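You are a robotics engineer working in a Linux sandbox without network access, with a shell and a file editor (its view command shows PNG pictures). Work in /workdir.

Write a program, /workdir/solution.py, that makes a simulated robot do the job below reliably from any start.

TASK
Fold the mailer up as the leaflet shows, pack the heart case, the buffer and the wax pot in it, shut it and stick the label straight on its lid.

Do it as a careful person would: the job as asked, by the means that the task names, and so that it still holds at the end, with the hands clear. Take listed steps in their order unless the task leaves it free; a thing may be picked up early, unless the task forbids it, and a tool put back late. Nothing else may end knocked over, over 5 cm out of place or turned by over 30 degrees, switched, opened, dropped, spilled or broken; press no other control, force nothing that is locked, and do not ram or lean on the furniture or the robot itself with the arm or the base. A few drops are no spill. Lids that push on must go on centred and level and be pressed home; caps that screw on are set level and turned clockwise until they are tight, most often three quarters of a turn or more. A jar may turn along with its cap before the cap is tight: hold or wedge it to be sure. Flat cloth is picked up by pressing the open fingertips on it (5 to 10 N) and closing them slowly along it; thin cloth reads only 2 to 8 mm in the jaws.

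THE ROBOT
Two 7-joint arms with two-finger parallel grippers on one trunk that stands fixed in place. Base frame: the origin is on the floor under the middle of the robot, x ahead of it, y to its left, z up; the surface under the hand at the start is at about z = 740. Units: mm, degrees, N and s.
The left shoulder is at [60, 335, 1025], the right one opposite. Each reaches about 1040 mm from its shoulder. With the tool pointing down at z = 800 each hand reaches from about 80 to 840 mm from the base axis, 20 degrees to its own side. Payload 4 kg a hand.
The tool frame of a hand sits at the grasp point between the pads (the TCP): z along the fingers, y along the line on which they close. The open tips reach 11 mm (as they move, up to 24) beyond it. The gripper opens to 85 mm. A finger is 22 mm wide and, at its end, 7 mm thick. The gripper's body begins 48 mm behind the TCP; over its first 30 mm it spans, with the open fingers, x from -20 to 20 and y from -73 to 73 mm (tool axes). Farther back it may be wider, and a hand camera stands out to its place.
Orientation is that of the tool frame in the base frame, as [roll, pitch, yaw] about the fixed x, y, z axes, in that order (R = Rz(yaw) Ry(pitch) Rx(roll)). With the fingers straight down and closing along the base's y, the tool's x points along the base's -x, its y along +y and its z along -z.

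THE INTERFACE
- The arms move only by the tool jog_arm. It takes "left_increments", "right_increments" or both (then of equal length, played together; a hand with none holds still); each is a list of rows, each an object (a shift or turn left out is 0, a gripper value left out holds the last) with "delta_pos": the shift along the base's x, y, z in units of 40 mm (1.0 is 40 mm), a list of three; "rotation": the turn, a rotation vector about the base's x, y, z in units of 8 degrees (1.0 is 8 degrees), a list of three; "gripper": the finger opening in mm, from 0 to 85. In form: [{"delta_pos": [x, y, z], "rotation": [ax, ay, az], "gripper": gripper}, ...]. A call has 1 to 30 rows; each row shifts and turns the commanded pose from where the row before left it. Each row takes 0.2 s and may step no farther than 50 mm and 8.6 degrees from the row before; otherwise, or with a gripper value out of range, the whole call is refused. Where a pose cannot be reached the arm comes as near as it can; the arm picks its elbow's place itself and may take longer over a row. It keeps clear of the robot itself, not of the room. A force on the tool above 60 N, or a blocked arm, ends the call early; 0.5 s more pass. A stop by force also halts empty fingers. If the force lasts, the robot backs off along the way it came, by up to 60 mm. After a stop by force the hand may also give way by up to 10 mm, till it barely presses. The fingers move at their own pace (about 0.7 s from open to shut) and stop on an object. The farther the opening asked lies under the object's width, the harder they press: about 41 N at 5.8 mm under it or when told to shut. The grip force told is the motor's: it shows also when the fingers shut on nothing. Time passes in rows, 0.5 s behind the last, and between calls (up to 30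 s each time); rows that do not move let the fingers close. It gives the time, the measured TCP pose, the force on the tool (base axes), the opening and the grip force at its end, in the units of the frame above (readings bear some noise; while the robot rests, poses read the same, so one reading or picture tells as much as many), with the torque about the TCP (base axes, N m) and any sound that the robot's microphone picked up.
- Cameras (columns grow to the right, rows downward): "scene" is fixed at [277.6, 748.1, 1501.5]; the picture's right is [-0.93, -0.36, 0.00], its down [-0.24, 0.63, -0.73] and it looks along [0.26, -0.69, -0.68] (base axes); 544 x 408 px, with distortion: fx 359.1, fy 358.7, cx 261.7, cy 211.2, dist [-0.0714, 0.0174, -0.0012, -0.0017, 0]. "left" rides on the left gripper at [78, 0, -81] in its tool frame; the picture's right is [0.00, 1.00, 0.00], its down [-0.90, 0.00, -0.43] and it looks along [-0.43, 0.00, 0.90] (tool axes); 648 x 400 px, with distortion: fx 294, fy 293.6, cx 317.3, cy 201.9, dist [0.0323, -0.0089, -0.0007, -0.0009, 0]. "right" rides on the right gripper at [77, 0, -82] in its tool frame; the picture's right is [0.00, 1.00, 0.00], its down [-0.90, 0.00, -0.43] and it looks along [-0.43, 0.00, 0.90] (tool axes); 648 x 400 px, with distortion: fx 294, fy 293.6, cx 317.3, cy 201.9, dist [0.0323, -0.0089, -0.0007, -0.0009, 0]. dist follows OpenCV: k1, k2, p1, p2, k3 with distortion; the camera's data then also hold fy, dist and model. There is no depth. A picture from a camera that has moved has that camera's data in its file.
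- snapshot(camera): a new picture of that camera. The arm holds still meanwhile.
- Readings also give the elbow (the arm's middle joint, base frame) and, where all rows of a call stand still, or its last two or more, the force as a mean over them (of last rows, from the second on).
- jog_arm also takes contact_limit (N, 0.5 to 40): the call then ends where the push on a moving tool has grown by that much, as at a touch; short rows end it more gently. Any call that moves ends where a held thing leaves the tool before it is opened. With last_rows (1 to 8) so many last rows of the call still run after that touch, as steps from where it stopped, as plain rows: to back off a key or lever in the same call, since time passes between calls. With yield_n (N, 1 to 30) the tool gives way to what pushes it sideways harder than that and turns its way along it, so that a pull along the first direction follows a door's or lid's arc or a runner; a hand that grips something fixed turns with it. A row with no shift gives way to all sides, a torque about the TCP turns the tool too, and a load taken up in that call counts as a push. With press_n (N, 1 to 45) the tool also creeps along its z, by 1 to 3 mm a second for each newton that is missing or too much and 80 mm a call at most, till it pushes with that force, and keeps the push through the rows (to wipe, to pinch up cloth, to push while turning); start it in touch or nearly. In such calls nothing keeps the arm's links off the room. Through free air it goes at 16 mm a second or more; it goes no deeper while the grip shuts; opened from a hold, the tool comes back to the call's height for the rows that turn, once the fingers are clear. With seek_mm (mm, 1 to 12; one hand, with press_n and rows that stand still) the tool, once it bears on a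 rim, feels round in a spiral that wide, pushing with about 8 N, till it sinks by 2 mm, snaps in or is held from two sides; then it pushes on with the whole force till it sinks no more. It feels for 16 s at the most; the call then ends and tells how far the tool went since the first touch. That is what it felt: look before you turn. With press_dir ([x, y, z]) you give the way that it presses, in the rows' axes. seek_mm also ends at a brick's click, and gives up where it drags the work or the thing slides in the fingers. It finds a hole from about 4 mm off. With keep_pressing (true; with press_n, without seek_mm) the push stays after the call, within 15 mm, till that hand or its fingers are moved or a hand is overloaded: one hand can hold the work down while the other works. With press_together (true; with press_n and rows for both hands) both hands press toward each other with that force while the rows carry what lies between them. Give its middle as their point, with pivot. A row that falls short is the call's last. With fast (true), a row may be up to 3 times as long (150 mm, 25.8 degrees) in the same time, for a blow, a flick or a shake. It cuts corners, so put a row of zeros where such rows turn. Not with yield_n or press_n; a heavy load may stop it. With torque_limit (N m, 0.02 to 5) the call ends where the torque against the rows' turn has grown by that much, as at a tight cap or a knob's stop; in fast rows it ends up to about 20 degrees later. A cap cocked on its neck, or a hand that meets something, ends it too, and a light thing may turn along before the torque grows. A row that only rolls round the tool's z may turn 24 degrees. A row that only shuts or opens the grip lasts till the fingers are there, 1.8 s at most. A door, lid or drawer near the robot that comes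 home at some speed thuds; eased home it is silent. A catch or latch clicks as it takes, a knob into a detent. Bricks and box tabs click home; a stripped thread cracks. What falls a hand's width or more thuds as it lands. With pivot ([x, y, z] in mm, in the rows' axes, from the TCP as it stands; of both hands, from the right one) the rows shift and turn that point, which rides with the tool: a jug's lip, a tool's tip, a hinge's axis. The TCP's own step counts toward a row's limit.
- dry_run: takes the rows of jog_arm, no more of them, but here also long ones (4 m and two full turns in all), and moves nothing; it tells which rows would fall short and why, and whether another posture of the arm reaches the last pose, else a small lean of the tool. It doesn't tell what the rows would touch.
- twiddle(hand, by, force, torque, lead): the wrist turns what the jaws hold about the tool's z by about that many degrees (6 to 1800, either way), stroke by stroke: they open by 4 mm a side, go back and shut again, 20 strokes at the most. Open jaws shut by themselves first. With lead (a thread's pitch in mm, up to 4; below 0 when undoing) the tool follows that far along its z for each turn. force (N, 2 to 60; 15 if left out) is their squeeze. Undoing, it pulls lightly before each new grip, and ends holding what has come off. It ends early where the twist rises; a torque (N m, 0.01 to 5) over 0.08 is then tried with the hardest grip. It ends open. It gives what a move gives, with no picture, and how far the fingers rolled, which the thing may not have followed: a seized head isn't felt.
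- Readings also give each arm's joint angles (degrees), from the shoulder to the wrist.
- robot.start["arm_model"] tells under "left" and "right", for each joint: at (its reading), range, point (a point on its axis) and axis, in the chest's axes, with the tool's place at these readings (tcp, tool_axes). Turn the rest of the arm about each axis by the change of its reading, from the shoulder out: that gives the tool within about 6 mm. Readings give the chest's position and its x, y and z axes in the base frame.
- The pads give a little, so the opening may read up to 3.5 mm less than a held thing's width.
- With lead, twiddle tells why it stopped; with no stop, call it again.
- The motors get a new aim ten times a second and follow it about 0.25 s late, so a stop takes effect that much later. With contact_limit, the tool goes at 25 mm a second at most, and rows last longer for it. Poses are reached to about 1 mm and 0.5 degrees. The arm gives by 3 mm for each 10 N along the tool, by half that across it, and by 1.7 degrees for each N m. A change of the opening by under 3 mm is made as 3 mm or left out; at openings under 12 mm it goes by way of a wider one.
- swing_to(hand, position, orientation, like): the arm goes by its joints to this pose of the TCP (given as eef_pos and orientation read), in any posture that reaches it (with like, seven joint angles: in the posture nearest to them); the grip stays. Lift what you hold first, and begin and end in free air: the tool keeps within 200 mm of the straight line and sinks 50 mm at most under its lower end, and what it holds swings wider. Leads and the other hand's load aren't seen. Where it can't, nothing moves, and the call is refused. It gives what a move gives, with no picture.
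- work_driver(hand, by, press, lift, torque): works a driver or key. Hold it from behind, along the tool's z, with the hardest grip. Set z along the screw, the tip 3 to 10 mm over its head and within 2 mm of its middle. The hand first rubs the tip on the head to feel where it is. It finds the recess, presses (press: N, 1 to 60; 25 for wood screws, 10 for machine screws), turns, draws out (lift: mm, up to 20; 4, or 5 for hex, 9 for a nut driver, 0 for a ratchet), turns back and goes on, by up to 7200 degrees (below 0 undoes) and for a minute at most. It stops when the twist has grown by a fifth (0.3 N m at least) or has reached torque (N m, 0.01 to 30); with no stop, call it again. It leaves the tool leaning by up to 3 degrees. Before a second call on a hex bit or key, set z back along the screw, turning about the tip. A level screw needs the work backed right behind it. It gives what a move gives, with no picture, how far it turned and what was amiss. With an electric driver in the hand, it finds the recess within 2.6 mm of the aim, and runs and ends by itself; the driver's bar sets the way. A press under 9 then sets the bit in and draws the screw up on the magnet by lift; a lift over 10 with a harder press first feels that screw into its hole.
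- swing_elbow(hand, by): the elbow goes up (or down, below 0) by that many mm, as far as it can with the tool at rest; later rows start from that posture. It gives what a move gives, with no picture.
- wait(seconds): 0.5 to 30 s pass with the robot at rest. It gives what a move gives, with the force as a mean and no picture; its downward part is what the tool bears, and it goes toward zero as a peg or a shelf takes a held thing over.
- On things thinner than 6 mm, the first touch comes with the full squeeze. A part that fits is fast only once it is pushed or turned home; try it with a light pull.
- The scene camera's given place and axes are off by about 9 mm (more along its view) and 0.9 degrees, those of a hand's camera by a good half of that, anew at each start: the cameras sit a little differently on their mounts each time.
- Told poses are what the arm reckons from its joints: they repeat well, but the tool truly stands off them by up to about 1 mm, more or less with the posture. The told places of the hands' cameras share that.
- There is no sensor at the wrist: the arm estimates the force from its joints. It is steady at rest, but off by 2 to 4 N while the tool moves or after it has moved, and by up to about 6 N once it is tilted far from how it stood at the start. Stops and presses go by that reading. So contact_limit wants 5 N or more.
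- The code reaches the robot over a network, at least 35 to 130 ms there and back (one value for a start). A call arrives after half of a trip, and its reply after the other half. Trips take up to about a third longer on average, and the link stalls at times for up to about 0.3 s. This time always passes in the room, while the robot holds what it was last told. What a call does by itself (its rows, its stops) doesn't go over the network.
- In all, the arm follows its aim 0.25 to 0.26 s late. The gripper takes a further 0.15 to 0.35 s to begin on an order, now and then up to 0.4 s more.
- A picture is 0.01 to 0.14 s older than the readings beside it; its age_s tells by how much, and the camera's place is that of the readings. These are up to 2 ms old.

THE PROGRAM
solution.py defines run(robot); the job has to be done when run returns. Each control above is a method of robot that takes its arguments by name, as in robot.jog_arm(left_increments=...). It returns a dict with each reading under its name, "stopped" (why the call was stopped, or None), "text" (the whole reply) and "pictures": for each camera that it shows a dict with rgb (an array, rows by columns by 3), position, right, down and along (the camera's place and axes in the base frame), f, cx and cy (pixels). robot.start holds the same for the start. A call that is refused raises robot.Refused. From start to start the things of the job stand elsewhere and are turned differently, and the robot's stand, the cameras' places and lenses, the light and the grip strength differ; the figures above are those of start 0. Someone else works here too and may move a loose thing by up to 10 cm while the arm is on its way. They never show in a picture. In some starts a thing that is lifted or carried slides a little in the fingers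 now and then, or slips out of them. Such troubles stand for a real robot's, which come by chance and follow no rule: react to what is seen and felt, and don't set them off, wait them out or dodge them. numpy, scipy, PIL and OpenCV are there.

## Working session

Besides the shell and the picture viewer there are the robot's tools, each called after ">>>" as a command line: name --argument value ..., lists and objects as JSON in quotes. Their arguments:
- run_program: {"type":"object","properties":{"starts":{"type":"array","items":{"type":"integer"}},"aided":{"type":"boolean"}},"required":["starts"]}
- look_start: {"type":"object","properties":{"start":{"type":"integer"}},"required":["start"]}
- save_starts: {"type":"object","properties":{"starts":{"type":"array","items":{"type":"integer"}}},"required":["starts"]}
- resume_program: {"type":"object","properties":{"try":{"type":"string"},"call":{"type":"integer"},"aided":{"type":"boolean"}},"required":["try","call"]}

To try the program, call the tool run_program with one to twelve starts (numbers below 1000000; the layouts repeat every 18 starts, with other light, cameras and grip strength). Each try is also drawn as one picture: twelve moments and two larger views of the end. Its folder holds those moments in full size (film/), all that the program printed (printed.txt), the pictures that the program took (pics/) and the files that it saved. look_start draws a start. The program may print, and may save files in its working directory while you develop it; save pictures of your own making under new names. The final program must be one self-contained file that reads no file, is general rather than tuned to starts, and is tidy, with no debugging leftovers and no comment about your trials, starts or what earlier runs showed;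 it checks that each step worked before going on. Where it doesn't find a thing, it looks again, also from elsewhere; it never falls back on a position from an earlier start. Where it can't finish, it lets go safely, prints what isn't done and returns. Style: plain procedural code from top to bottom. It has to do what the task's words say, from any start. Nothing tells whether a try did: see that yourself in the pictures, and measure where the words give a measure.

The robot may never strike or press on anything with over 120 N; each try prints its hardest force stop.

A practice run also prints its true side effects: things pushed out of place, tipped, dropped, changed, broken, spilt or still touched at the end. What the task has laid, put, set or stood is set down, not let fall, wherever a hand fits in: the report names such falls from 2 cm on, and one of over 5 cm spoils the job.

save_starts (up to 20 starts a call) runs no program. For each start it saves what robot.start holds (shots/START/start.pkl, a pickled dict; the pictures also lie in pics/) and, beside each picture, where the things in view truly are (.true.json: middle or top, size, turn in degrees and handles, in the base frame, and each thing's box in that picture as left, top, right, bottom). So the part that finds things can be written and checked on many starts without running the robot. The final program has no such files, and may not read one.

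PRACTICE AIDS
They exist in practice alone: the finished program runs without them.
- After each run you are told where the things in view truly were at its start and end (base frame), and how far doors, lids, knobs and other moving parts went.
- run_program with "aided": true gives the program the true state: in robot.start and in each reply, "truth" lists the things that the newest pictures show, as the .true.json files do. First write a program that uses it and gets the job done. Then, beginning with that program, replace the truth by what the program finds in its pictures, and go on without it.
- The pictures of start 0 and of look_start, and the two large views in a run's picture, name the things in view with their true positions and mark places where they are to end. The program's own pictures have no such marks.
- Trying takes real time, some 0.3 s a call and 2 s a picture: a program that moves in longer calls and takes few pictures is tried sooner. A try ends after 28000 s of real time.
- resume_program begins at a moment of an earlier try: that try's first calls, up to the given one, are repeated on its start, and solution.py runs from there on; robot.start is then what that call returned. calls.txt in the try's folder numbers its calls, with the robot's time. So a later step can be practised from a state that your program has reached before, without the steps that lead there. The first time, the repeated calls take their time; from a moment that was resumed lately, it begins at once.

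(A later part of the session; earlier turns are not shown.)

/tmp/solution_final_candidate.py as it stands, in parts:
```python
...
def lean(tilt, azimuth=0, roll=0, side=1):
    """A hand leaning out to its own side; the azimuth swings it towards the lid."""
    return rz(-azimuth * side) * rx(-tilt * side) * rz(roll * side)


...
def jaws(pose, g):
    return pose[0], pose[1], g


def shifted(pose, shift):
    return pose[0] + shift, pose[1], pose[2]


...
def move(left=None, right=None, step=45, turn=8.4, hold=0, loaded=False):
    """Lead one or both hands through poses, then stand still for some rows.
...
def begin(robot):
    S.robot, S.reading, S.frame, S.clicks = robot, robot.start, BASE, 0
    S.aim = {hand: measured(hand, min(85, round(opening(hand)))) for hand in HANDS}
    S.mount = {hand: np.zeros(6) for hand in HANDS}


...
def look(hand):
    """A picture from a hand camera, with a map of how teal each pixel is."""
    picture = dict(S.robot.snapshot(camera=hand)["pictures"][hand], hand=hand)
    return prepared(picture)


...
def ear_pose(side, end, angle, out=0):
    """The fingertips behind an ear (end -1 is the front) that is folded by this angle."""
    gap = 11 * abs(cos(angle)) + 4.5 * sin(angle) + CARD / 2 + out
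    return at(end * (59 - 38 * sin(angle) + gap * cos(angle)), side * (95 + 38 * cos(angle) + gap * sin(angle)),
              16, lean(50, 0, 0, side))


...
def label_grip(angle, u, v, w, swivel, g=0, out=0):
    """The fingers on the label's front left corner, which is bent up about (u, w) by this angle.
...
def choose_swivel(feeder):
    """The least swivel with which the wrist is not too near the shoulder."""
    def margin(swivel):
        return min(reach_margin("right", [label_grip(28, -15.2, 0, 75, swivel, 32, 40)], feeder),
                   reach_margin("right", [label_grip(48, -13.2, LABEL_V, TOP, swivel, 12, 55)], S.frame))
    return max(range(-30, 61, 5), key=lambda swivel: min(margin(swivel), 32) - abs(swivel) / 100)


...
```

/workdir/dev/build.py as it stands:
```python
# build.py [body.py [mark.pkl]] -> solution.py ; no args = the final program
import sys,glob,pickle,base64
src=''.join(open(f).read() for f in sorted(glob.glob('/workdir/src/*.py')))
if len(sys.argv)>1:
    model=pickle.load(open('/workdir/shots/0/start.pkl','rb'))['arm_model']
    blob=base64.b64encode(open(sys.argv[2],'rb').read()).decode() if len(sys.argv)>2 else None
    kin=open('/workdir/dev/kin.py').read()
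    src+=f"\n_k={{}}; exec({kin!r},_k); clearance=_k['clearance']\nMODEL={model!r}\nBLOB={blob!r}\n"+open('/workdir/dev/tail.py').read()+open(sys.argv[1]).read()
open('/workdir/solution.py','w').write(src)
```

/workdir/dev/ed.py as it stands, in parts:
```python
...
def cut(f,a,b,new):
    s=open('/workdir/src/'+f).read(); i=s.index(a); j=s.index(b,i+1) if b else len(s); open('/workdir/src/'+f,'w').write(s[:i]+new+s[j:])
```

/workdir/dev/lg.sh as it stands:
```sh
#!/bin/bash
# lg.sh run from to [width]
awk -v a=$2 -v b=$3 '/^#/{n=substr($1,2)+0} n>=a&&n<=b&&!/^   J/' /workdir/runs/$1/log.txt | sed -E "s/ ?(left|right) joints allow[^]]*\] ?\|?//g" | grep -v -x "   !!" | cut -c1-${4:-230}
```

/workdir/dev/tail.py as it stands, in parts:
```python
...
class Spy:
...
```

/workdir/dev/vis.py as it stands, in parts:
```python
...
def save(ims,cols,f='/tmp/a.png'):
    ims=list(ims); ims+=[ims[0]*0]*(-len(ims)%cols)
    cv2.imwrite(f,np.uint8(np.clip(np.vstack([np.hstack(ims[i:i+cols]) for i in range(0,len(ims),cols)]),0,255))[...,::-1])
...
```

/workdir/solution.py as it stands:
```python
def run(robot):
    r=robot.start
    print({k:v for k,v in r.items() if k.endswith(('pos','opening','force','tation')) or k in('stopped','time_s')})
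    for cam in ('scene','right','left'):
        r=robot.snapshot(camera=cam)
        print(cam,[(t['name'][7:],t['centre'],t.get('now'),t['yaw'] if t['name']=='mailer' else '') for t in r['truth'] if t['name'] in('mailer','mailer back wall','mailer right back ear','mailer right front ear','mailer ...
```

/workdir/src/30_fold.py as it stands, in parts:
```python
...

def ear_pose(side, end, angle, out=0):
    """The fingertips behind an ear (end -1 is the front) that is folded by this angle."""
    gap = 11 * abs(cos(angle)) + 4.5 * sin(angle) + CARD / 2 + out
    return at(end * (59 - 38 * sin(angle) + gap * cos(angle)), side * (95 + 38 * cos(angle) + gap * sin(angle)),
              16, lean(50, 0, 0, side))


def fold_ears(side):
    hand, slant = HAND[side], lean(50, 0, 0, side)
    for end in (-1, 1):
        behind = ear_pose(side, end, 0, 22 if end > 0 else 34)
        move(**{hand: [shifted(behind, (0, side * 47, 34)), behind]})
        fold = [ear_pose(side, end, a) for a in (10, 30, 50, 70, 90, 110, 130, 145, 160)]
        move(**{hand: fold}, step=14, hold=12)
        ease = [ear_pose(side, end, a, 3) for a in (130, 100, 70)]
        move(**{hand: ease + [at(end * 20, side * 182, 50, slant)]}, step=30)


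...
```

View /tmp/a.png

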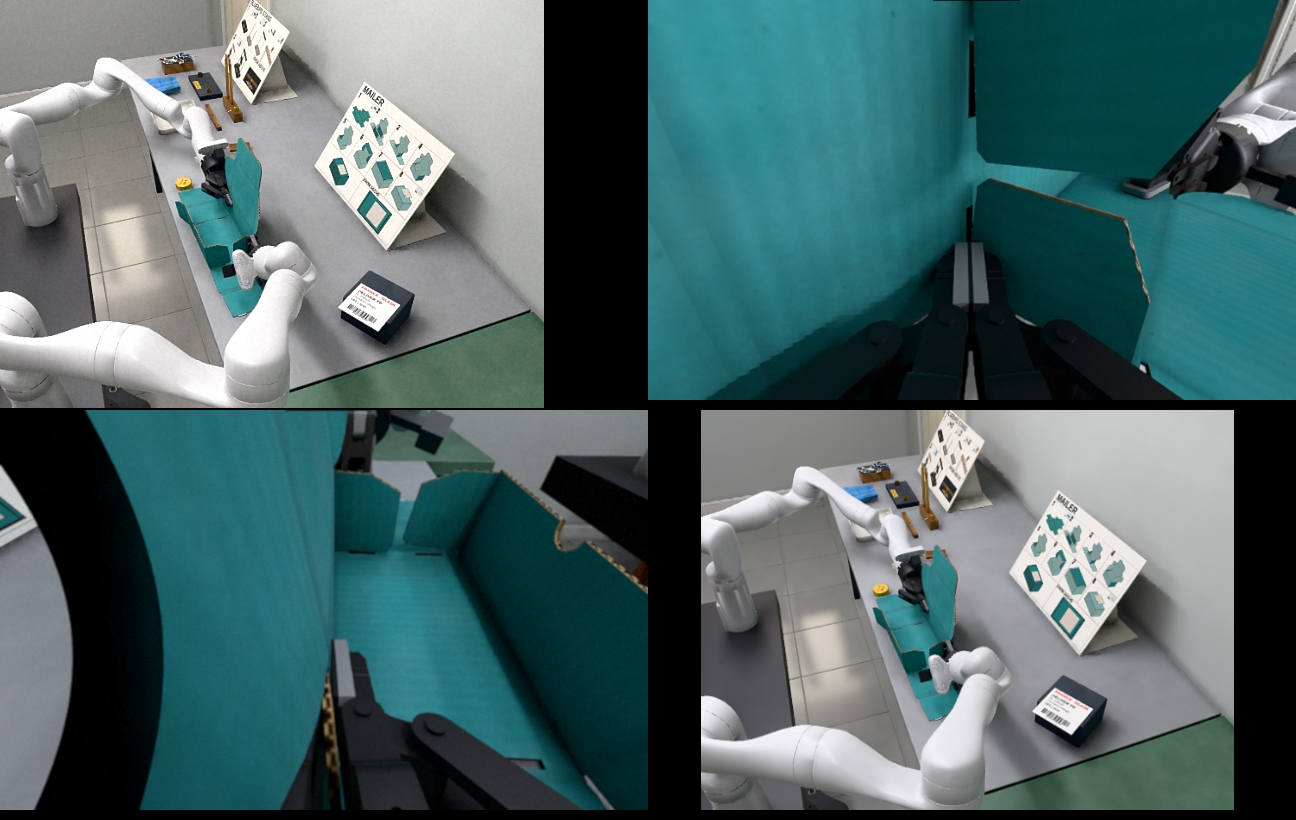

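```bash
cd /workdir; grep -h "fold_ears" runs/07[4678]_*/log.txt runs/084*/log.txt | grep -o "[lr]lw=[-0-9]*" | sort | uniq -c; grep -h "fold_ears" runs/07[78]_*/log.txt runs/084*/log.txt | grep -E "[lr]be=1" | sed -E 's/#[0-9]+ t[0-9]+ fold_ears://' | cut -c1-130 | head -32; grep -n "63\|knuck\|73" dev/mock.py dev/kin.py | head
```

```text
 R[33.2,-62.4,15.4] g0.0 F[-1,-1,1] |[503,57,742]0/0 rbe=158
 L[34.8,62.5,16.3] g0.0 F[0,2,-3] R[-11.3,-93.8,40.4] g9.7 F[1,-2,2] |[504,58,742]0/0 lbe=160
 R[33.0,-63.1,15.5] g0.0 F[-2,0,-4] |[510,-8,742]0/0 rbe=158
 L[34.2,62.9,15.3] g0.0 F[0,-1,-1] |[511,-7,742]0/0 lbe=159
 R[33.4,-62.6,15.4] g0.0 F[-2,-2,-2] |[432,4,742]0/0 rbe=158
 L[34.8,61.5,15.4] g0.0 F[-3,0,-4] |[432,5,742]0/0 lbe=162
 L[57.6,79.8,55.5] g3.3 F[1,4,8] R[32.9,-63.1,15.1] g0.0 F[1,1,1] |[490,-48,742]4/0 rbe=162
 L[33.2,64.3,15.8] g0.0 F[-1,0,3] |[491,-47,742]4/0 lbe=159
 R[32.4,-62.4,16.5] g0.0 F[-2,-2,2] |[451,108,742]4/0 rbe=155
 L[33.0,64.4,15.6] g0.0 F[-1,-1,-2] |[452,109,742]4/0 lbe=155
 R[32.7,-63.4,15.9] g0.0 F[0,0,-1] |[516,-8,742]4/0 rbe=156
 L[33.6,64.5,15.8] g0.0 F[0,-1,0] R[-11.3,-94.2,39.6] g9.5 F[1,0,0] |[517,-8,742]4/0 lbe=157
 R[32.5,-63.2,15.2] g0.0 F[-2,-1,0] |[483,15,742]-4/0 rbe=160
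 L[33.1,64.1,16.2] g0.0 F[-3,-3,1] |[483,18,742]-4/0 lbe=158
 R[32.7,-63.9,15.7] g0.0 F[-3,-1,0] |[515,-10,741]4/0 rbe=158
 L[32.5,64.8,15.9] g0.0 F[1,2,0] |[514,-8,742]3/0 lbe=158
 R[33.0,-62.9,16.1] g0.0 F[0,-1,0] |[435,108,742]0/0 rbe=156
 L[34.6,62.7,16.2] g0.0 F[-1,2,2] |[436,109,742]0/0 lbe=157
 R[32.5,-61.5,15.1] g0.0 F[-1,1,3] |[442,32,742]0/0 rbe=160
 L[34.7,63.5,15.6] g0.0 F[-3,1,0] |[443,34,742]0/0 lbe=161
 R[32.9,-64.4,16.5] g0.0 F[-2,0,0] |[529,124,741]8/0 rbe=157
 L[33.6,64.1,16.0] g0.0 F[0,-2,-1] |[532,122,742]8/0 lbe=155
 R[30.7,-63.5,15.3] g0.0 F[-3,1,0] |[454,109,741]-4/0 rbe=156
 L[32.5,63.4,15.6] g0.0 F[-3,3,3] |[455,109,742]-5/0 lbe=158
 R[32.6,-64.7,15.5] g0.0 F[1,-1,0] |[448,147,742]4/1 rbe=163
 L[32.4,65.0,15.3] g0.0 F[-1,-2,0] R[-12.0,-94.9,39.8] g9.6 F[3,-2,0] |[448,147,742]4/0 lbe=161
 R[32.4,-61.9,15.1] g0.0 F[2,-2,-2] |[432,3,742]0/0 rbe=158
 L[34.5,62.4,15.8] g0.0 F[0,-1,0] |[432,5,742]0/0 lbe=160
 R[34.2,-64.6,15.7] g0.0 F[-3,-1,-1] |[501,160,742]4/0 rbe=161
 L[32.0,64.9,14.9] g0.0 F[0,3,-2] |[500,160,742]4/0 lbe=158
 R[32.4,-63.3,15.9] g0.0 F[0,-2,-2] |[515,29,742]4/0 rbe=158
 L[32.8,65.2,15.9] g0.0 F[0,3,-1] |[517,29,742]3/0 lbe=153
```

```bash
cd /workdir; cat dev/t2.py > /tmp/body.py; cat >> /tmp/body.py <<'E'
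def ep(side,end,angle,r,w,tilt,dv):
    gap = 11 * abs(cos(angle)) + 4.5 * sin(angle) + CARD / 2
    return at(end * (59 - r * sin(angle) + gap * cos(angle)), side * (95 - dv + r * cos(angle) + gap * sin(angle)), w, lean(tilt, 0, 0, side))
def run(robot):
    robot=Spy(robot); begin(robot); S.frame=(515.5,30,4); S.aim['left']=jaws(S.aim['left'],0)
    for r,w,tilt,dv in [(38,16,50,-6),(38,16,50,-3),(38,21,56,3),(38,21,56,6),(38,21,56,9),(38,21,56,12),(38,16,50,0),(38,16,50,3)]:
        out=[]
        move(right=shifted(ep(-1,1,0,r,w,tilt,dv),(22,0,0)))
        for a in (10,30,50,70):
            move(right=ep(-1,1,a,r,w,tilt,dv),step=14); t=robot.robot.snapshot(camera='scene')['truth']; t={x['name']:x.get('now') for x in t}
            out.append((t.get('mailer right lid wing'),t.get('mailer right back ear')))
        print(r,w,tilt,dv,out)
        move(right=[shifted(aim('right'),(0,-70,20)),shifted(ep(-1,1,0,r,w,tilt,dv),(22,-47,34))])
E
python dev/build.py /tmp/body.py
```

```text
(no output)
```

>>> resume_program --try "083_start114" --call 49 --aided true

```text
start 114: the program ran to its end; ended at 163 s after 80 calls; force stops 0; side effects: pk box back is still touched; pk box left back ear is still touched; picture: runs/087_start114/film.png
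truly, at the start (base frame, mm): mailer middle [562.0, -5.0, 741.0], turned -98.0 degrees; heart case middle [581.0, 424.0, 748.0], turned 111.0 degrees; mailer inside top [566.0, -6.0, 743.0], turned -98.0 degrees; buffer middle [695.0, 470.0, 748.0], turned 170.0 degrees; wax pot middle [479.0, 242.0, 748.0], turned 52.0 degrees; label middle [740.0, -332.0, 815.0], turned -60.0 degrees; mailer right outer wall middle [542.0, -140.0, 741.0], turned to -0.0 degrees (shut 90.0, open 0.0); mailer right wall top middle [536.0, -180.0, 741.0], turned to 0.0 degrees (shut 90.0, open 0.0); mailer right front ear middle [450.0, -111.0, 741.0], turned to -0.0 degrees (shut 90.0, open 0.0); mailer right inner wall middle [531.0, -220.0, 741.0], turned to 0.0 degrees (shut 90.0, open 0.0); mailer right back ear middle [638.0, -139.0, 741.0], turned to 0.0 degrees (shut 90.0, open 0.0); mailer front wall middle [466.0, 9.0, 741.0], turned to 0.0 degrees (shut 90.0, open 0.0); mailer back wall middle [657.0, -19.0, 741.0], turned to -0.0 degrees (shut 90.0, open 0.0); mailer left inner wall middle [593.0, 210.0, 741.0], turned to 0.0 degrees (shut 90.0, open 0.0); mailer left front ear middle [485.0, 129.0, 741.0], turned to -0.0 degrees (shut 90.0, open 0.0); mailer left wall top middle [587.0, 170.0, 741.0], turned to 0.0 degrees (shut 90.0, open 0.0)
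truly, at the end (base frame, mm): mailer middle [512.0, 29.0, 741.0], turned -87.0 degrees; mailer inside top [516.0, 30.0, 743.0], turned -87.0 degrees; buffer middle [695.0, 470.0, 748.0], turned 170.0 degrees; wax pot middle [477.0, 326.0, 748.0], turned 64.0 degrees; label middle [740.0, -332.0, 815.0], turned -60.0 degrees; mailer left back ear middle [564.0, 154.0, 778.0], turned to 1.6 degrees (shut 90.0, open 0.0); mailer left lid wing middle [567.0, 147.0, 874.0], turned to 0.1 degrees (shut 90.0, open 0.0); mailer left outer wall middle [505.0, 165.0, 742.0], turned to 0.3 degrees (shut 90.0, open 0.0); mailer right back ear middle [560.0, -84.0, 778.0], turned to 38.1 degrees (shut 90.0, open 0.0); mailer back wall middle [571.0, 32.0, 779.0], turned to 89.5 degrees (shut 90.0, open 0.0); mailer left wall top middle [503.0, 206.0, 742.0], turned to 0.0 degrees (shut 90.0, open 0.0); mailer right lid wing middle [577.0, -83.0, 874.0], turned to 1.3 degrees (shut 90.0, open 0.0); mailer right wall top middle [520.0, -147.0, 742.0], turned to 1.1 degrees (shut 90.0, open 0.0); mailer right inner wall middle [522.0, -187.0, 744.0], turned to 1.1 degrees (shut 90.0, open 0.0); mailer lid middle [572.0, 32.0, 874.0], turned to -0.2 degrees (shut 90.0, open 0.0); mailer right outer wall middle [518.0, -106.0, 742.0], turned to 0.3 degrees (shut 90.0, open 0.0)
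truly, parts that move: mailer right outer wall turns from 90 (shut) to 0 (open) degrees: -0 at the start, -0 to 0.4 on the way, 0.3 at the end; mailer right wall top turns from 90 (shut) to 0 (open) degrees: 0 at the start, 0 to 1.2 on the way, 1.1 at the end; mailer right front ear turns from 90 (shut) to 0 (open) degrees: -0 at the start, -0 to 86.7 on the way, 86.6 at the end; mailer right inner wall turns from 90 (shut) to 0 (open) degrees: 0 at the start, 0 to 1.2 on the way, 1.1 at the end; mailer right back ear turns from 90 (shut) to 0 (open) degrees: 0 at the start, -0.8 to 79.8 on the way, 38.1 at the end; mailer front wall turns from 90 (shut) to 0 (open) degrees: 0 at the start, 0 to 0 on the way, 0 at the end; mailer back wall turns from 90 (shut) to 0 (open) degrees: -0 at the start, -0 to 90.2 on the way, 89.5 at the end; mailer left inner wall turns from 90 (shut) to 0 (open) degrees: 0 at the start, 0 to 0 on the way, 0 at the end
38 16 50 -6 [(1.3, 4.8), (1.3, 12.6), (1.3, 28.5), (1.3, 50.5)]
38 16 50 -3 [(1.3, 21.8), (1.3, 21.8), (1.3, 38.0), (1.3, 59.2)]
38 21 56 3 [(1.3, 26.6), (1.3, 26.6), (1.3, 44.4), (1.3, 65.0)]
38 21 56 6 [(1.3, 30.1), (1.3, 30.1), (1.3, 47.6), (1.3, 69.7)]
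38 21 56 9 [(1.3, 32.8), (1.3, 32.7), (1.3, 49.9), (1.3, 74.6)]
38 21 56 12 [(1.3, 35.4), (1.3, 35.4), (1.3, 53.6), (1.3, 79.8)]
38 16 50 0 [(1.3, 38.1), (1.3, 38.1), (1.3, 41.8), (1.3, 64.5)]
38 16 50 3 [(1.3, 38.1), (1.3, 38.1), (1.3, 46.2), (1.3, 68.9)]
```

```bash
cd /workdir; cat dev/t2.py > /tmp/body.py; cat >> /tmp/body.py <<'E'
def st(tag):
    t=S.robot.robot.snapshot(camera='scene')['truth']; n={x['name']:x.get('now') for x in t}; m=[x['centre'] for x in t if x['name']=='mailer']
    print(tag,n.get('mailer right lid wing'),n.get('mailer right back ear'),n.get('mailer back wall'),m,np.round(S.reading['right_wrist_force']))
def run(robot):
    robot=Spy(robot); begin(robot); S.frame=(515.5,30,4); S.aim['left']=jaws(S.aim['left'],0)
    move(right=[ear_pose(-1,1,a) for a in (10,30,50,70)],step=14); st(70)
    for a in (80,90,100,110,120,130,138,145,152,160):
        move(right=ear_pose(-1,1,a),step=14); st(a)
        if a in(110,130): S.robot.robot.snapshot(camera='right')
E
python dev/build.py /tmp/body.py
```

```text
(no output)
```

>>> resume_program --try "083_start114" --call 49 --aided true

```text
start 114: the program ran to its end; ended at 119 s after 24 calls; force stops 0; side effects: pk box back is still touched; pk box right back ear is still touched; pk box left back ear is still touched; pk box right dust is still touched; picture: runs/088_start114/film.png
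truly, at the start (base frame, mm): mailer middle [562.0, -5.0, 741.0], turned -98.0 degrees; heart case middle [581.0, 424.0, 748.0], turned 111.0 degrees; mailer inside top [566.0, -6.0, 743.0], turned -98.0 degrees; buffer middle [695.0, 470.0, 748.0], turned 170.0 degrees; wax pot middle [479.0, 242.0, 748.0], turned 52.0 degrees; label middle [740.0, -332.0, 815.0], turned -60.0 degrees; mailer right outer wall middle [542.0, -140.0, 741.0], turned to -0.0 degrees (shut 90.0, open 0.0); mailer right wall top middle [536.0, -180.0, 741.0], turned to 0.0 degrees (shut 90.0, open 0.0); mailer right front ear middle [450.0, -111.0, 741.0], turned to -0.0 degrees (shut 90.0, open 0.0); mailer right inner wall middle [531.0, -220.0, 741.0], turned to 0.0 degrees (shut 90.0, open 0.0); mailer right back ear middle [638.0, -139.0, 741.0], turned to 0.0 degrees (shut 90.0, open 0.0); mailer front wall middle [466.0, 9.0, 741.0], turned to 0.0 degrees (shut 90.0, open 0.0); mailer back wall middle [657.0, -19.0, 741.0], turned to -0.0 degrees (shut 90.0, open 0.0); mailer left inner wall middle [593.0, 210.0, 741.0], turned to 0.0 degrees (shut 90.0, open 0.0); mailer left front ear middle [485.0, 129.0, 741.0], turned to -0.0 degrees (shut 90.0, open 0.0); mailer left wall top middle [587.0, 170.0, 741.0], turned to 0.0 degrees (shut 90.0, open 0.0)
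truly, at the end (base frame, mm): mailer middle [515.0, 29.0, 742.0], turned -86.0 degrees; heart case middle [581.0, 424.0, 748.0], turned 111.0 degrees; mailer inside top [519.0, 29.0, 743.0], turned -86.0 degrees; buffer middle [695.0, 470.0, 748.0], turned 170.0 degrees; wax pot middle [477.0, 326.0, 748.0], turned 64.0 degrees; label middle [740.0, -332.0, 815.0], turned -60.0 degrees; mailer right back ear middle [570.0, -37.0, 778.0], turned to 160.2 degrees (shut 90.0, open 0.0); mailer left back ear middle [565.0, 154.0, 778.0], turned to 0.2 degrees (shut 90.0, open 0.0); mailer right outer wall middle [525.0, -107.0, 742.0], turned to 0.0 degrees (shut 90.0, open 0.0); mailer left lid wing middle [566.0, 148.0, 874.0], turned to 0.1 degrees (shut 90.0, open 0.0); mailer right front ear middle [485.0, -70.0, 780.0], turned to 86.6 degrees (shut 90.0, open 0.0); mailer back wall middle [574.0, 33.0, 779.0], turned to 89.7 degrees (shut 90.0, open 0.0); mailer left outer wall middle [505.0, 164.0, 742.0], turned to 0.6 degrees (shut 90.0, open 0.0); mailer right wall top middle [528.0, -148.0, 742.0], turned to 1.1 degrees (shut 90.0, open 0.0); mailer left wall top middle [502.0, 205.0, 742.0], turned to 0.0 degrees (shut 90.0, open 0.0); mailer right lid wing middle [583.0, -82.0, 874.0], turned to 0.3 degrees (shut 90.0, open 0.0)
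truly, parts that move: mailer right outer wall turns from 90 (shut) to 0 (open) degrees: -0 at the start, -0 to 0.4 on the way, 0 at the end; mailer right wall top turns from 90 (shut) to 0 (open) degrees: 0 at the start, 0 to 1.2 on the way, 1.1 at the end; mailer right front ear turns from 90 (shut) to 0 (open) degrees: -0 at the start, -0 to 86.6 on the way, 86.6 at the end; mailer right inner wall turns from 90 (shut) to 0 (open) degrees: 0 at the start, 0 to 1.2 on the way, 1.2 at the end; mailer right back ear turns from 90 (shut) to 0 (open) degrees: 0 at the start, -0.8 to 160.2 on the way, 160.2 at the end; mailer front wall turns from 90 (shut) to 0 (open) degrees: 0 at the start, 0 to 0 on the way, 0 at the end; mailer back wall turns from 90 (shut) to 0 (open) degrees: -0 at the start, -0 to 90.1 on the way, 89.7 at the end; mailer left inner wall turns from 90 (shut) to 0 (open) degrees: 0 at the start, 0 to 0 on the way, 0 at the end
70 1.5 50.3 89.8 [[506.0, 33.0, 742.0]] [ 4. -3.  0.]
80 3.0 62.4 89.7 [[506.0, 33.0, 743.0]] [ 3. -6. -1.]
90 1.2 82.6 89.4 [[507.0, 33.0, 743.0]] [ 2. -2. -1.]
100 1.2 90.3 89.5 [[507.0, 33.0, 743.0]] [ 2. -5. -1.]
110 1.2 113.9 89.5 [[507.0, 33.0, 743.0]] [ 1. -4. -2.]
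120 1.2 123.8 89.6 [[511.0, 30.0, 742.0]] [ 2. -3. -1.]
130 1.2 132.9 89.7 [[512.0, 30.0, 742.0]] [ 1. -2. -1.]
138 1.2 139.5 89.7 [[513.0, 30.0, 741.0]] [ 0. -3. -0.]
145 1.2 146.3 89.7 [[513.0, 29.0, 742.0]] [-0. -2. -2.]
152 1.2 152.7 89.8 [[514.0, 29.0, 741.0]] [ 0. -0. -0.]
160 0.3 160.2 89.7 [[515.0, 29.0, 742.0]] [ 1. -3. -2.]
```

```bash
cd /workdir; python - <<'E'
import sys; sys.path.insert(0,'dev')
from ed import *
cut('30_fold.py','def ear_pose','def fold_ears','''def ear_pose(side, end, angle, out=0):
    """The fingertips behind an ear (end -1 is the front) that is folded by this angle.

    At a back ear the hand swings forward, away from the wing above it.
    """
    swung = np.interp(angle, [0, 50, 90, 160], [0, 25, 25, 0]) * (end > 0)
    gap = 11 * abs(cos(angle - swung)) + 4.5 * sin(angle - swung) + CARD / 2 + out
    return at(end * (59 - 43 * sin(angle) + gap * cos(angle)), side * (95 + 43 * cos(angle) + gap * sin(angle)),
              16, lean(50, -swung, 0, side))


''')
E
cat dev/t2.py > /tmp/body.py; cat >> /tmp/body.py <<'E'
def st(tag):
    t=S.robot.robot.snapshot(camera='scene')['truth']; n={x['name']:x.get('now') for x in t}; m=[(x['centre'],x['yaw']) for x in t if x['name']=='mailer']
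    print(tag,n.get('mailer right lid wing'),n.get('mailer right back ear'),n.get('mailer right front ear'),n.get('mailer back wall'),m,np.round(S.reading['right_wrist_force']),S.reading['left_opening'])
def run(robot):
    robot=Spy(robot); begin(robot); S.frame=(515.5,30,4); S.aim['left']=jaws(S.aim['left'],0)
    move(right=[ear_pose(-1,1,a) for a in (10,30,50)],step=14); st(50)
    for a in (70,90,110,130,145,160):
        move(right=ear_pose(-1,1,a),step=14); st(a)
E
python dev/build.py /tmp/body.py
```

```text
(no output)
```

>>> resume_program --try "083_start114" --call 49 --aided true

```text
start 114: the program ran to its end; ended at 116 s after 14 calls; force stops 0; side effects: pk box back is still touched; pk box right back ear is still touched; pk box left back ear is still touched; pk box right dust is still touched; picture: runs/089_start114/film.png
truly, at the start (base frame, mm): mailer middle [562.0, -5.0, 741.0], turned -98.0 degrees; heart case middle [581.0, 424.0, 748.0], turned 111.0 degrees; mailer inside top [566.0, -6.0, 743.0], turned -98.0 degrees; buffer middle [695.0, 470.0, 748.0], turned 170.0 degrees; wax pot middle [479.0, 242.0, 748.0], turned 52.0 degrees; label middle [740.0, -332.0, 815.0], turned -60.0 degrees; mailer right outer wall middle [542.0, -140.0, 741.0], turned to -0.0 degrees (shut 90.0, open 0.0); mailer right wall top middle [536.0, -180.0, 741.0], turned to 0.0 degrees (shut 90.0, open 0.0); mailer right front ear middle [450.0, -111.0, 741.0], turned to -0.0 degrees (shut 90.0, open 0.0); mailer right inner wall middle [531.0, -220.0, 741.0], turned to 0.0 degrees (shut 90.0, open 0.0); mailer right back ear middle [638.0, -139.0, 741.0], turned to 0.0 degrees (shut 90.0, open 0.0); mailer front wall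 middle [466.0, 9.0, 741.0], turned to 0.0 degrees (shut 90.0, open 0.0); mailer back wall middle [657.0, -19.0, 741.0], turned to -0.0 degrees (shut 90.0, open 0.0); mailer left inner wall middle [593.0, 210.0, 741.0], turned to 0.0 degrees (shut 90.0, open 0.0); mailer left front ear middle [485.0, 129.0, 741.0], turned to -0.0 degrees (shut 90.0, open 0.0); mailer left wall top middle [587.0, 170.0, 741.0], turned to 0.0 degrees (shut 90.0, open 0.0)
truly, at the end (base frame, mm): mailer middle [515.0, 29.0, 742.0], turned -86.0 degrees; heart case middle [581.0, 424.0, 748.0], turned 111.0 degrees; mailer inside top [519.0, 29.0, 743.0], turned -86.0 degrees; buffer middle [695.0, 470.0, 748.0], turned 170.0 degrees; wax pot middle [477.0, 326.0, 748.0], turned 64.0 degrees; label middle [740.0, -332.0, 815.0], turned -60.0 degrees; mailer right back ear middle [569.0, -37.0, 778.0], turned to 158.8 degrees (shut 90.0, open 0.0); mailer left back ear middle [565.0, 154.0, 778.0], turned to 0.1 degrees (shut 90.0, open 0.0); mailer right front ear middle [485.0, -70.0, 781.0], turned to 86.6 degrees (shut 90.0, open 0.0); mailer left lid wing middle [566.0, 148.0, 874.0], turned to 0.1 degrees (shut 90.0, open 0.0); mailer right outer wall middle [525.0, -107.0, 742.0], turned to 0.2 degrees (shut 90.0, open 0.0); mailer back wall middle [574.0, 33.0, 779.0], turned to 89.6 degrees (shut 90.0, open 0.0); mailer left outer wall middle [505.0, 164.0, 742.0], turned to 0.3 degrees (shut 90.0, open 0.0); mailer right wall top middle [528.0, -148.0, 742.0], turned to 1.1 degrees (shut 90.0, open 0.0); mailer left wall top middle [502.0, 205.0, 742.0], turned to 0.0 degrees (shut 90.0, open 0.0); mailer right lid wing middle [584.0, -81.0, 874.0], turned to -0.9 degrees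 (shut 90.0, open 0.0)
truly, parts that move: mailer right outer wall turns from 90 (shut) to 0 (open) degrees: -0 at the start, -0 to 0.4 on the way, 0.2 at the end; mailer right wall top turns from 90 (shut) to 0 (open) degrees: 0 at the start, 0 to 1.2 on the way, 1.1 at the end; mailer right front ear turns from 90 (shut) to 0 (open) degrees: -0 at the start, -0 to 86.6 on the way, 86.6 at the end; mailer right inner wall turns from 90 (shut) to 0 (open) degrees: 0 at the start, 0 to 1.2 on the way, 1.2 at the end; mailer right back ear turns from 90 (shut) to 0 (open) degrees: 0 at the start, -0.8 to 158.8 on the way, 158.8 at the end; mailer front wall turns from 90 (shut) to 0 (open) degrees: 0 at the start, 0 to 0 on the way, 0 at the end; mailer back wall turns from 90 (shut) to 0 (open) degrees: -0 at the start, -0 to 90.1 on the way, 89.6 at the end; mailer left inner wall turns from 90 (shut) to 0 (open) degrees: 0 at the start, 0 to 0 on the way, 0 at the end
50 1.3 28.2 86.6 89.9 [([507.0, 32.0, 741.0], -90.0)] [ 3. -1.  0.] 3.5
70 1.3 53.5 86.6 89.8 [([507.0, 33.0, 742.0], -91.0)] [ 2. -1. -1.] 3.8
90 1.3 83.4 86.6 89.8 [([507.0, 33.0, 741.0], -91.0)] [ 2. -2. -1.] 3.5
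110 1.3 113.9 86.6 89.7 [([509.0, 32.0, 742.0], -89.0)] [ 1. -3.  0.] 3.5
130 1.3 132.5 86.6 89.7 [([512.0, 30.0, 741.0], -88.0)] [ 1. -1. -0.] 3.1
145 1.3 149.1 86.6 89.7 [([512.0, 30.0, 741.0], -87.0)] [ 0. -1. -0.] 3.1
160 -0.9 158.8 86.6 89.6 [([515.0, 29.0, 742.0], -86.0)] [-1. -4. -1.] 3.1
```

```bash
cd /workdir; ls runs/083_start109/pics/*.png | tail -12; tail -42 runs/083_start109/calls.txt | tr '\n' ';'; echo; dev/lg.sh 084_start109 196 222 190
```

```text
runs/083_start109/pics/176_left.png
runs/083_start109/pics/182_left.png
runs/083_start109/pics/183_left.png
runs/083_start109/pics/186_right.png
runs/083_start109/pics/193_left.png
runs/083_start109/pics/194_left.png
runs/083_start109/pics/216_right.png
runs/083_start109/pics/239_right.png
runs/083_start109/pics/240_right.png
runs/083_start109/pics/242_right.png
runs/083_start109/pics/248_left.png
runs/083_start109/pics/272_right.png
198 383.2 s jog_arm;199 384.4 s jog_arm;200 387.9 s wait;201 389.9 s jog_arm;202 392.0 s jog_arm;203 393.5 s jog_arm;204 393.6 s snapshot;205 393.7 s snapshot;206 395.4 s jog_arm;207 395.5 s snapshot;208 398.0 s jog_arm;209 399.1 s jog_arm;210 400.5 s jog_arm;211 402.4 s jog_arm;212 406.6 s jog_arm;213 406.7 s snapshot;214 410.8 s jog_arm;215 411.9 s jog_arm;216 415.8 s jog_arm;217 418.1 s jog_arm;218 419.3 s jog_arm;219 420.8 s jog_arm;220 422.4 s jog_arm;221 424.7 s jog_arm;222 428.1 s jog_arm;223 430.1 s jog_arm;224 432.4 s jog_arm;225 434.8 s jog_arm;226 437.2 s jog_arm;227 439.5 s jog_arm;228 441.9 s jog_arm;229 445.0 s jog_arm;230 447.4 s jog_arm;231 449.7 s jog_arm;232 450.7 s jog_arm;233 452.4 s jog_arm;234 453.7 s jog_arm;235 453.8 s snapshot;236 454.7 s jog_arm;237 456.7 s jog_arm;238 457.4 s jog_arm;239 459.4 s jog_arm;
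#196 t386 tuck_in: L[-41.0,0.4,96.0] g52.8 F[2,3,0] |[500,162,741]4/0 lid=72 tf=103
#197 t388 tuck_in: R[-14.7,-142.8,105.4] g14.1 F[-1,0,0] |[500,162,741]4/0 
#198 t389 tuck_in: L[-50.4,0.1,83.4] g50.0 F[2,1,1] |[496,161,741]4/0 lid=85 tf=94 h[2,-38,11]1/0 b[-32,32,11]89/0 w[25,29,11]-49/0
#199 t390 press_lid_home: L[-47.2,0.1,73.5] g50.4 F[2,2,9] |[496,161,741]4/0 lid=91 tf=88
#200 t394 press_lid_home: |[496,161,741]4/0 
#201 t395 press_lid_home: L[-48.3,-1.0,97.8] g49.6 F[1,1,-2] |[496,161,741]4/0 
#202 t398 lid_is_shut: L[19.7,150.1,199.7] g85.1 F[2,2,-1] |[496,161,741]4/0 
#203 t400 lid_is_shut: R[-9.8,-120.6,189.0] g85.1 F[1,-1,0] |[496,161,741]4/0 
#204 pic right refit
   fit [505.5 161.3   4.1] 0.63 (496.0, 161.0, 4.0)
   fit [494.9 160.3   3.8] 0.96 (496.0, 161.0, 4.0)
#205 pic right lid_is_shut
MARK stick_label15 205
#206 t404 look_closely: R[56.7,-482.8,199.4] g85.1 F[1,-1,-2] |[496,161,741]4/0 
#207 pic right look_closely
   find label [ 620.6 -313.7   30.5] ([622.0, -313.0, 815.0], -59.0, 0)
   choose_swivel 5
#208 t407 peel_label: R[17.3,-480.8,88.7] g31.9 F[1,-3,0] |[496,161,741]4/0 
#209 t408 peel_label: R[53.8,-462.9,80.1] g31.9 F[-1,-2,-2] |[496,161,741]4/0 
#210 t409 peel_label: R[55.0,-462.4,81.7] g0.4 F[2,-1,0] |[496,161,741]4/0  l[96,-481,82]-63/0
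#211 t411 peel_label: R[60.9,-459.6,87.7] g0.4 F[0,-2,2] |[496,161,741]4/0  l[103,-481,89]-63/0
#212 t415 peel_label: R[84.5,-447.4,210.5] g0.4 F[0,-1,0] |[496,161,741]4/0  l[112,-473,177]-68/66
#213 pic left refit
   fit [495.3 161.    3.9] 0.69 (496.0, 161.0, 4.0)
   fit [495.5 161.    3.9] 0.99 (496.0, 161.0, 4.0)
MARK lay_label16 213
#214 t421 lay_label: L[8.8,70.7,91.1] g0.0 F[3,2,-2] R[13.5,14.8,159.8] g0.4 F[0,-2,-1] |[496,161,741]4/0  l[29,-20,127]-94/63
#215 t422 lay_label: L[9.6,73.2,79.3] g0.0 F[0,0,13] |[496,161,741]4/0 
#216 t426 lay_label: R[-24.0,14.7,89.9] g0.4 F[-1,-2,4] |[496,161,741]4/0  l[7,-21,86]-90/2
#217 t428 lay_label: L[33.3,11.3,80.7] g0.0 F[-1,1,14] |[496,161,741]4/0 
#218 t429 lay_label: R[-26.8,14.2,89.9] g12.0 F[2,-1,-1] |[496,161,741]4/0  l[7,-21,83]-90/2
#219 t431 lay_label: R[-39.0,12.0,103.8] g12.0 F[2,-2,-1] |[496,161,741]4/0  l[6,-21,77]-90/2
#220 t432 lay_label: R[-62.0,9.4,129.4] g12.0 F[1,-2,-1] |[496,161,741]4/0 
#221 t434 lay_label: L[8.9,73.7,79.3] g0.0 F[-2,0,13] |[496,161,741]4/0 
#222 t438 smooth_label: R[-0.1,-20.4,89.5] g0.0 F[-1,-2,0] |[496,161,741]4/0 
```

```bash
cd /workdir; python - <<'E'
from PIL import Image
import glob
d='runs/083_start109/pics/'
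fs=[d+f for f in ('240_right.png','242_right.png','248_left.png','272_right.png')]
W=Image.new('RGB',(1296,800))
for k,f in enumerate(fs): W.paste(Image.open(f).convert('RGB').rotate(180),((k%2)*648,(k//2)*400))
W.save('/tmp/a.png')
E
for r in runs/07[4678]_* runs/084*; do echo -n "${r:5} "; grep -E "peel_label:|lay_label:" $r/log.txt | grep -o " l\[[-0-9,]*\][-0-9/]*" | tr '\n' ' '; grep choose_swivel $r/log.txt | tr -d '\n'; echo; done | awk '{print $1,$(NF-5),$(NF-4),$(NF-3),$(NF-2),$NF}'
```

```text
074_start24 l[222,-371,182]-68/66 l[27,-21,131]-94/62 l[4,-22,86]-89/2 l[2,-23,76]-89/2 0
074_start25 l[170,-425,182]-110/67 l[27,-21,131]-94/63 l[4,-23,88]-89/1 l[2,-23,77]-89/0 0
074_start27 l[171,-403,183]-106/67 l[28,-19,131]-94/62 l[3,-20,86]-89/2 l[4,-20,76]-89/2 -10
074_start29 l[219,-391,183]-129/67 l[26,-21,133]-94/62 l[4,-22,86]-90/2 l[3,-22,76]-90/2 0
076_start31 l[148,-394,183]-63/65 l[25,-20,133]-95/64 l[1,-22,87]-89/0 l[1,-21,76]-89/2 15awk: cmd. line:1: (FILENAME=- FNR=6) fatal: attempt to access field -4
```

View /tmp/a.png

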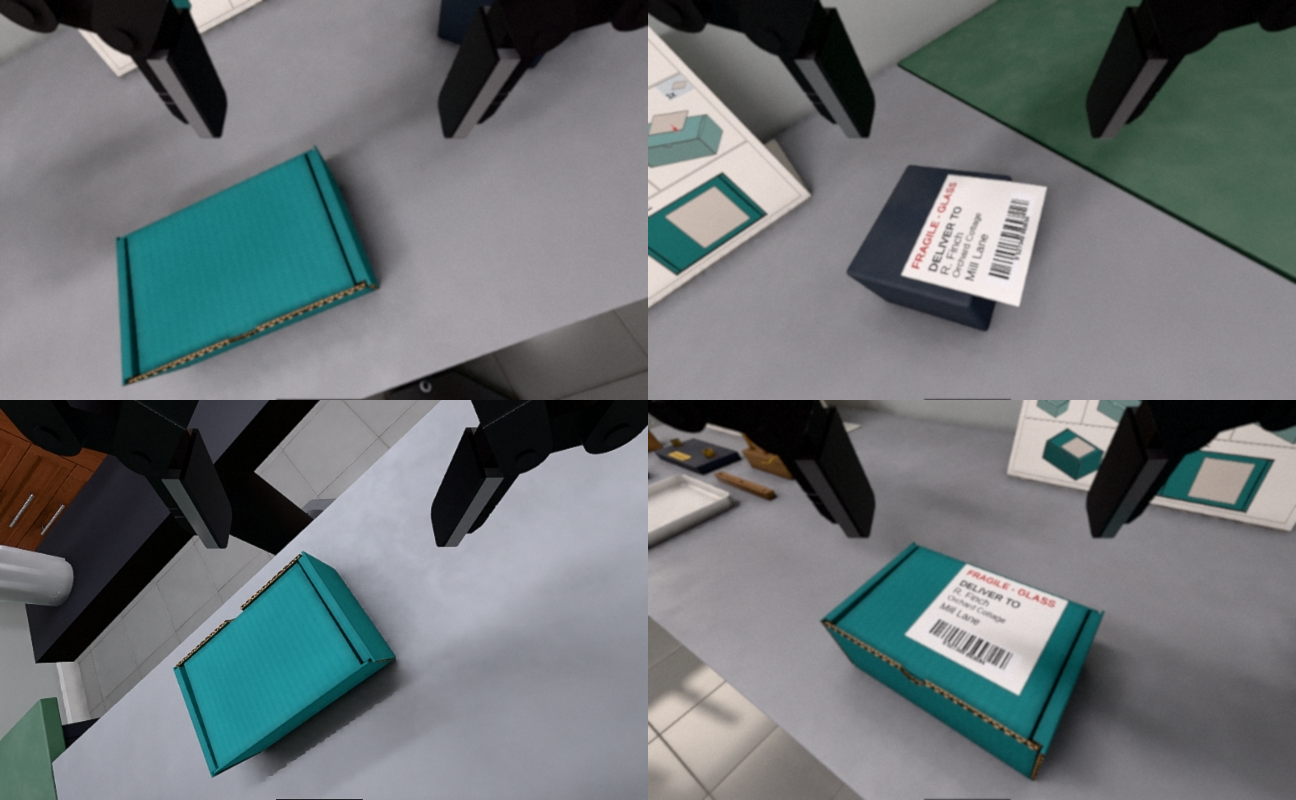

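```bash
cd /workdir; cat > /tmp/j.py <<'E'
import glob,re,numpy as np
for d in sorted(glob.glob('/workdir/runs/07[4678]_*')+glob.glob('/workdir/runs/084*')):
    L=open(d+'/log.txt').read().split('\n')
    P=[l for l in L if 'peel_label:' in l]; Y=[l for l in L if 'lay_label:' in l]
    if not Y: continue
    f=lambda l:(re.search(r' l\[([-0-9,]*)\]([-0-9/]*)',l) or ['','',''])
    R=lambda l:(re.search(r' R\[([-0-9.,]*)\] g(\S+)',l) or ['','',''])
    fl=[l for l in L if 'find label' in l and 'None' not in l][-2]
    m=re.search(r'\[(.*?)\] \(\[(.*?)\], (.*?),',fl); a=np.array(m[1].split(),float); b=np.array(m[2].split(','),float)
    e=a[:2]-b[:2]; t=np.radians(a[2]); eu=e@[np.cos(t),np.sin(t)]
    last=[f(l)[0] for l in Y if f(l)[0]][-1]
    print(d[-11:],f'finderr {eu:+.1f}',re.search(r'choose_swivel (\S+)','\n'.join(L))[1],'| hang',R(Y[0])[1],f(Y[0])[0],'| down',R(Y[2])[1],f(Y[2])[0],'| end',last)
E
python /tmp/j.py
```

```text
074_start24 finderr -0.3 0 | hang 15.6,14.1,159.5  l[27,-21,131]-94/62 | down -21.8,13.5,85.9  l[4,-22,86]-89/2 | end  l[2,-23,76]-89/2
074_start25 finderr -1.6 0 | hang 17.0,13.1,159.1  l[27,-21,131]-94/63 | down -21.0,13.7,86.4  l[4,-23,88]-89/1 | end  l[2,-23,77]-89/0
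074_start27 finderr -0.5 -10 | hang 15.1,13.3,160.0  l[28,-19,131]-94/62 | down -23.2,13.0,87.2  l[3,-20,86]-89/2 | end  l[4,-20,76]-89/2
074_start29 finderr -1.7 0 | hang 15.5,13.8,159.5  l[26,-21,133]-94/62 | down -22.9,13.5,86.1  l[4,-22,86]-90/2 | end  l[3,-22,76]-90/2
076_start31 finderr +0.3 15 | hang 13.4,15.7,162.3  l[148,-394,183]-63/65 | down -24.2,15.6,88.0  l[1,-22,87]-89/0 | end  l[1,-21,76]-89/2
076_start33 finderr +0.3 0 | hang 15.4,13.8,159.7  l[27,-19,132]-93/63 | down -21.9,13.4,86.1  l[3,-21,88]-89/1 | end  l[2,-21,76]-89/2
076_start34 finderr -0.7 0 | hang 15.7,15.1,159.3  l[25,-19,133]-95/64 | down -21.9,14.5,85.2  l[2,-21,86]-90/2 | end  l[2,-21,76]-90/2
076_start35 finderr +1.4 0 | hang 14.8,13.6,158.8  l[25,-18,132]-93/63 | down -23.3,13.2,86.0  l[2,-20,89]-89/2 | end  l[1,-20,78]-89/5
076_start38 finderr -0.1 -15 | hang 13.5,14.0,160.7  l[26,-19,131]-94/63 | down -24.5,14.6,87.7  l[1,-19,88]-89/0 | end  l[1,-19,76]-89/2
077_start19 finderr -0.4 5 | hang 14.4,15.7,160.6  l[26,-21,133]-95/63 | down -22.7,15.3,87.6  l[2,-22,88]-89/1 | end  l[2,-22,77]-89/2
077_start21 finderr -0.2 0 | hang 15.4,14.6,159.7  l[31,-19,127]-95/64 | down -22.0,15.0,90.0  l[7,-19,86]-90/2 | end  l[7,-19,76]-90/2
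077_start22 finderr -0.5 -15 | hang 14.2,15.1,160.9  l[28,-18,133]-93/62 | down -23.8,14.8,87.3  l[2,-19,88]-88/1 | end  l[2,-19,76]-88/2
077_start28 finderr +1.9 0 | hang 14.9,13.1,159.4  l[24,-20,133]-93/63 | down -22.4,12.8,86.3  l[2,-22,89]-88/3 | end  l[0,-22,77]-88/2
077_start32 finderr -1.4 55 | hang 10.3,19.8,166.6  l[26,-21,128]-93/63 | down -27.8,20.2,94.2  l[5,-21,87]-88/2 | end  l[3,-22,76]-87/2
077_start36 finderr -0.3 0 | hang 13.8,14.6,158.8  l[26,-21,131]-95/63 | down -23.2,13.8,86.3  l[4,-22,86]-90/2 | end  l[2,-22,76]-90/2
078_start20 finderr +0.8 -15 | hang 13.2,13.1,161.0  l[26,-19,132]-94/63 | down -24.1,13.5,87.5  l[1,-20,88]-89/1 | end  l[2,-19,76]-89/2
078_start26 finderr -0.2 0 | hang 15.4,13.3,158.1  l[26,-19,131]-94/62 | down -22.4,14.6,85.3  l[3,-19,86]-90/2 | end  l[2,-20,76]-90/2
078_start30 finderr +1.0 25 | hang 13.6,16.8,163.2  l[26,-19,134]-95/64 | down -24.7,16.3,89.5  l[2,-20,88]-90/1 | end  l[2,-19,77]-90/2
078_start41 finderr +0.1 0 | hang 17.4,13.7,158.9  l[28,-20,133]-95/63 | down -20.9,14.0,85.3  l[2,-21,87]-91/2 | end  l[2,-21,76]-91/2
078_start47 finderr +1.2 0 | hang 15.0,13.9,159.2  l[23,-18,133]-94/65 | down -22.0,14.6,86.3  l[4,-18,89]-89/3 | end  l[1,-18,76]-89/2
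078_start49 finderr +0.1 15 | hang 12.5,15.3,161.8  l[25,-20,132]-93/63 | down -25.4,15.0,87.4  l[1,-22,86]-89/2 | end  l[2,-22,76]-89/2
078_start53 finderr +0.4 0 | hang 15.2,14.2,159.3  l[25,-19,133]-95/64 | down -22.2,13.8,84.7  l[3,-20,86]-90/1 | end  l[2,-20,77]-90/2
078_start58 finderr -0.4 -10 | hang 15.0,14.7,160.2  l[28,-18,131]-94/63 | down -22.2,14.1,87.7  l[4,-19,89]-88/1 | end  l[3,-20,76]-88/2
84_start109 finderr -1.6 5 | hang 13.5,14.8,159.8  l[29,-20,127]-94/63 | down -24.0,14.7,89.9  l[7,-21,86]-90/2 | end  l[6,-21,77]-90/2
84_start114 finderr -0.4 0 | hang 15.9,14.3,158.7  l[27,-22,131]-95/63 | down -21.7,13.9,85.9  l[4,-23,86]-90/2 | end  l[4,-23,76]-90/2
```

```bash
cd /workdir; ls runs/084_start109/mark_lay* runs/084_start114/mark_lay* runs/077_start32/mark_lay*; cat dev/t2.py > /tmp/body.py; cat >> /tmp/body.py <<'E'
def rest():
    swivel=choose_swivel(S.where['label'])
    move(at(70,130,170,lean(45,0,180),85),label_grip(58,20,LABEL_V,200,swivel),loaded=True); look('left')
    move(at(60,120,150,lean(45,0,180),85),label_grip(56,22,LABEL_V,175,swivel),loaded=True); look('left')
    press = lean(45, -10, 180)
    move(at(10, 90, 130, press),label_grip(55,23,LABEL_V,150,swivel),loaded=True); look('left')
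E
python dev/build.py /tmp/body.py runs/084_start109/mark_lay_label16.pkl
```

```text
runs/077_start32/mark_lay_label18.pkl
runs/084_start109/mark_lay_label16.pkl
runs/084_start114/mark_lay_label15.pkl
```

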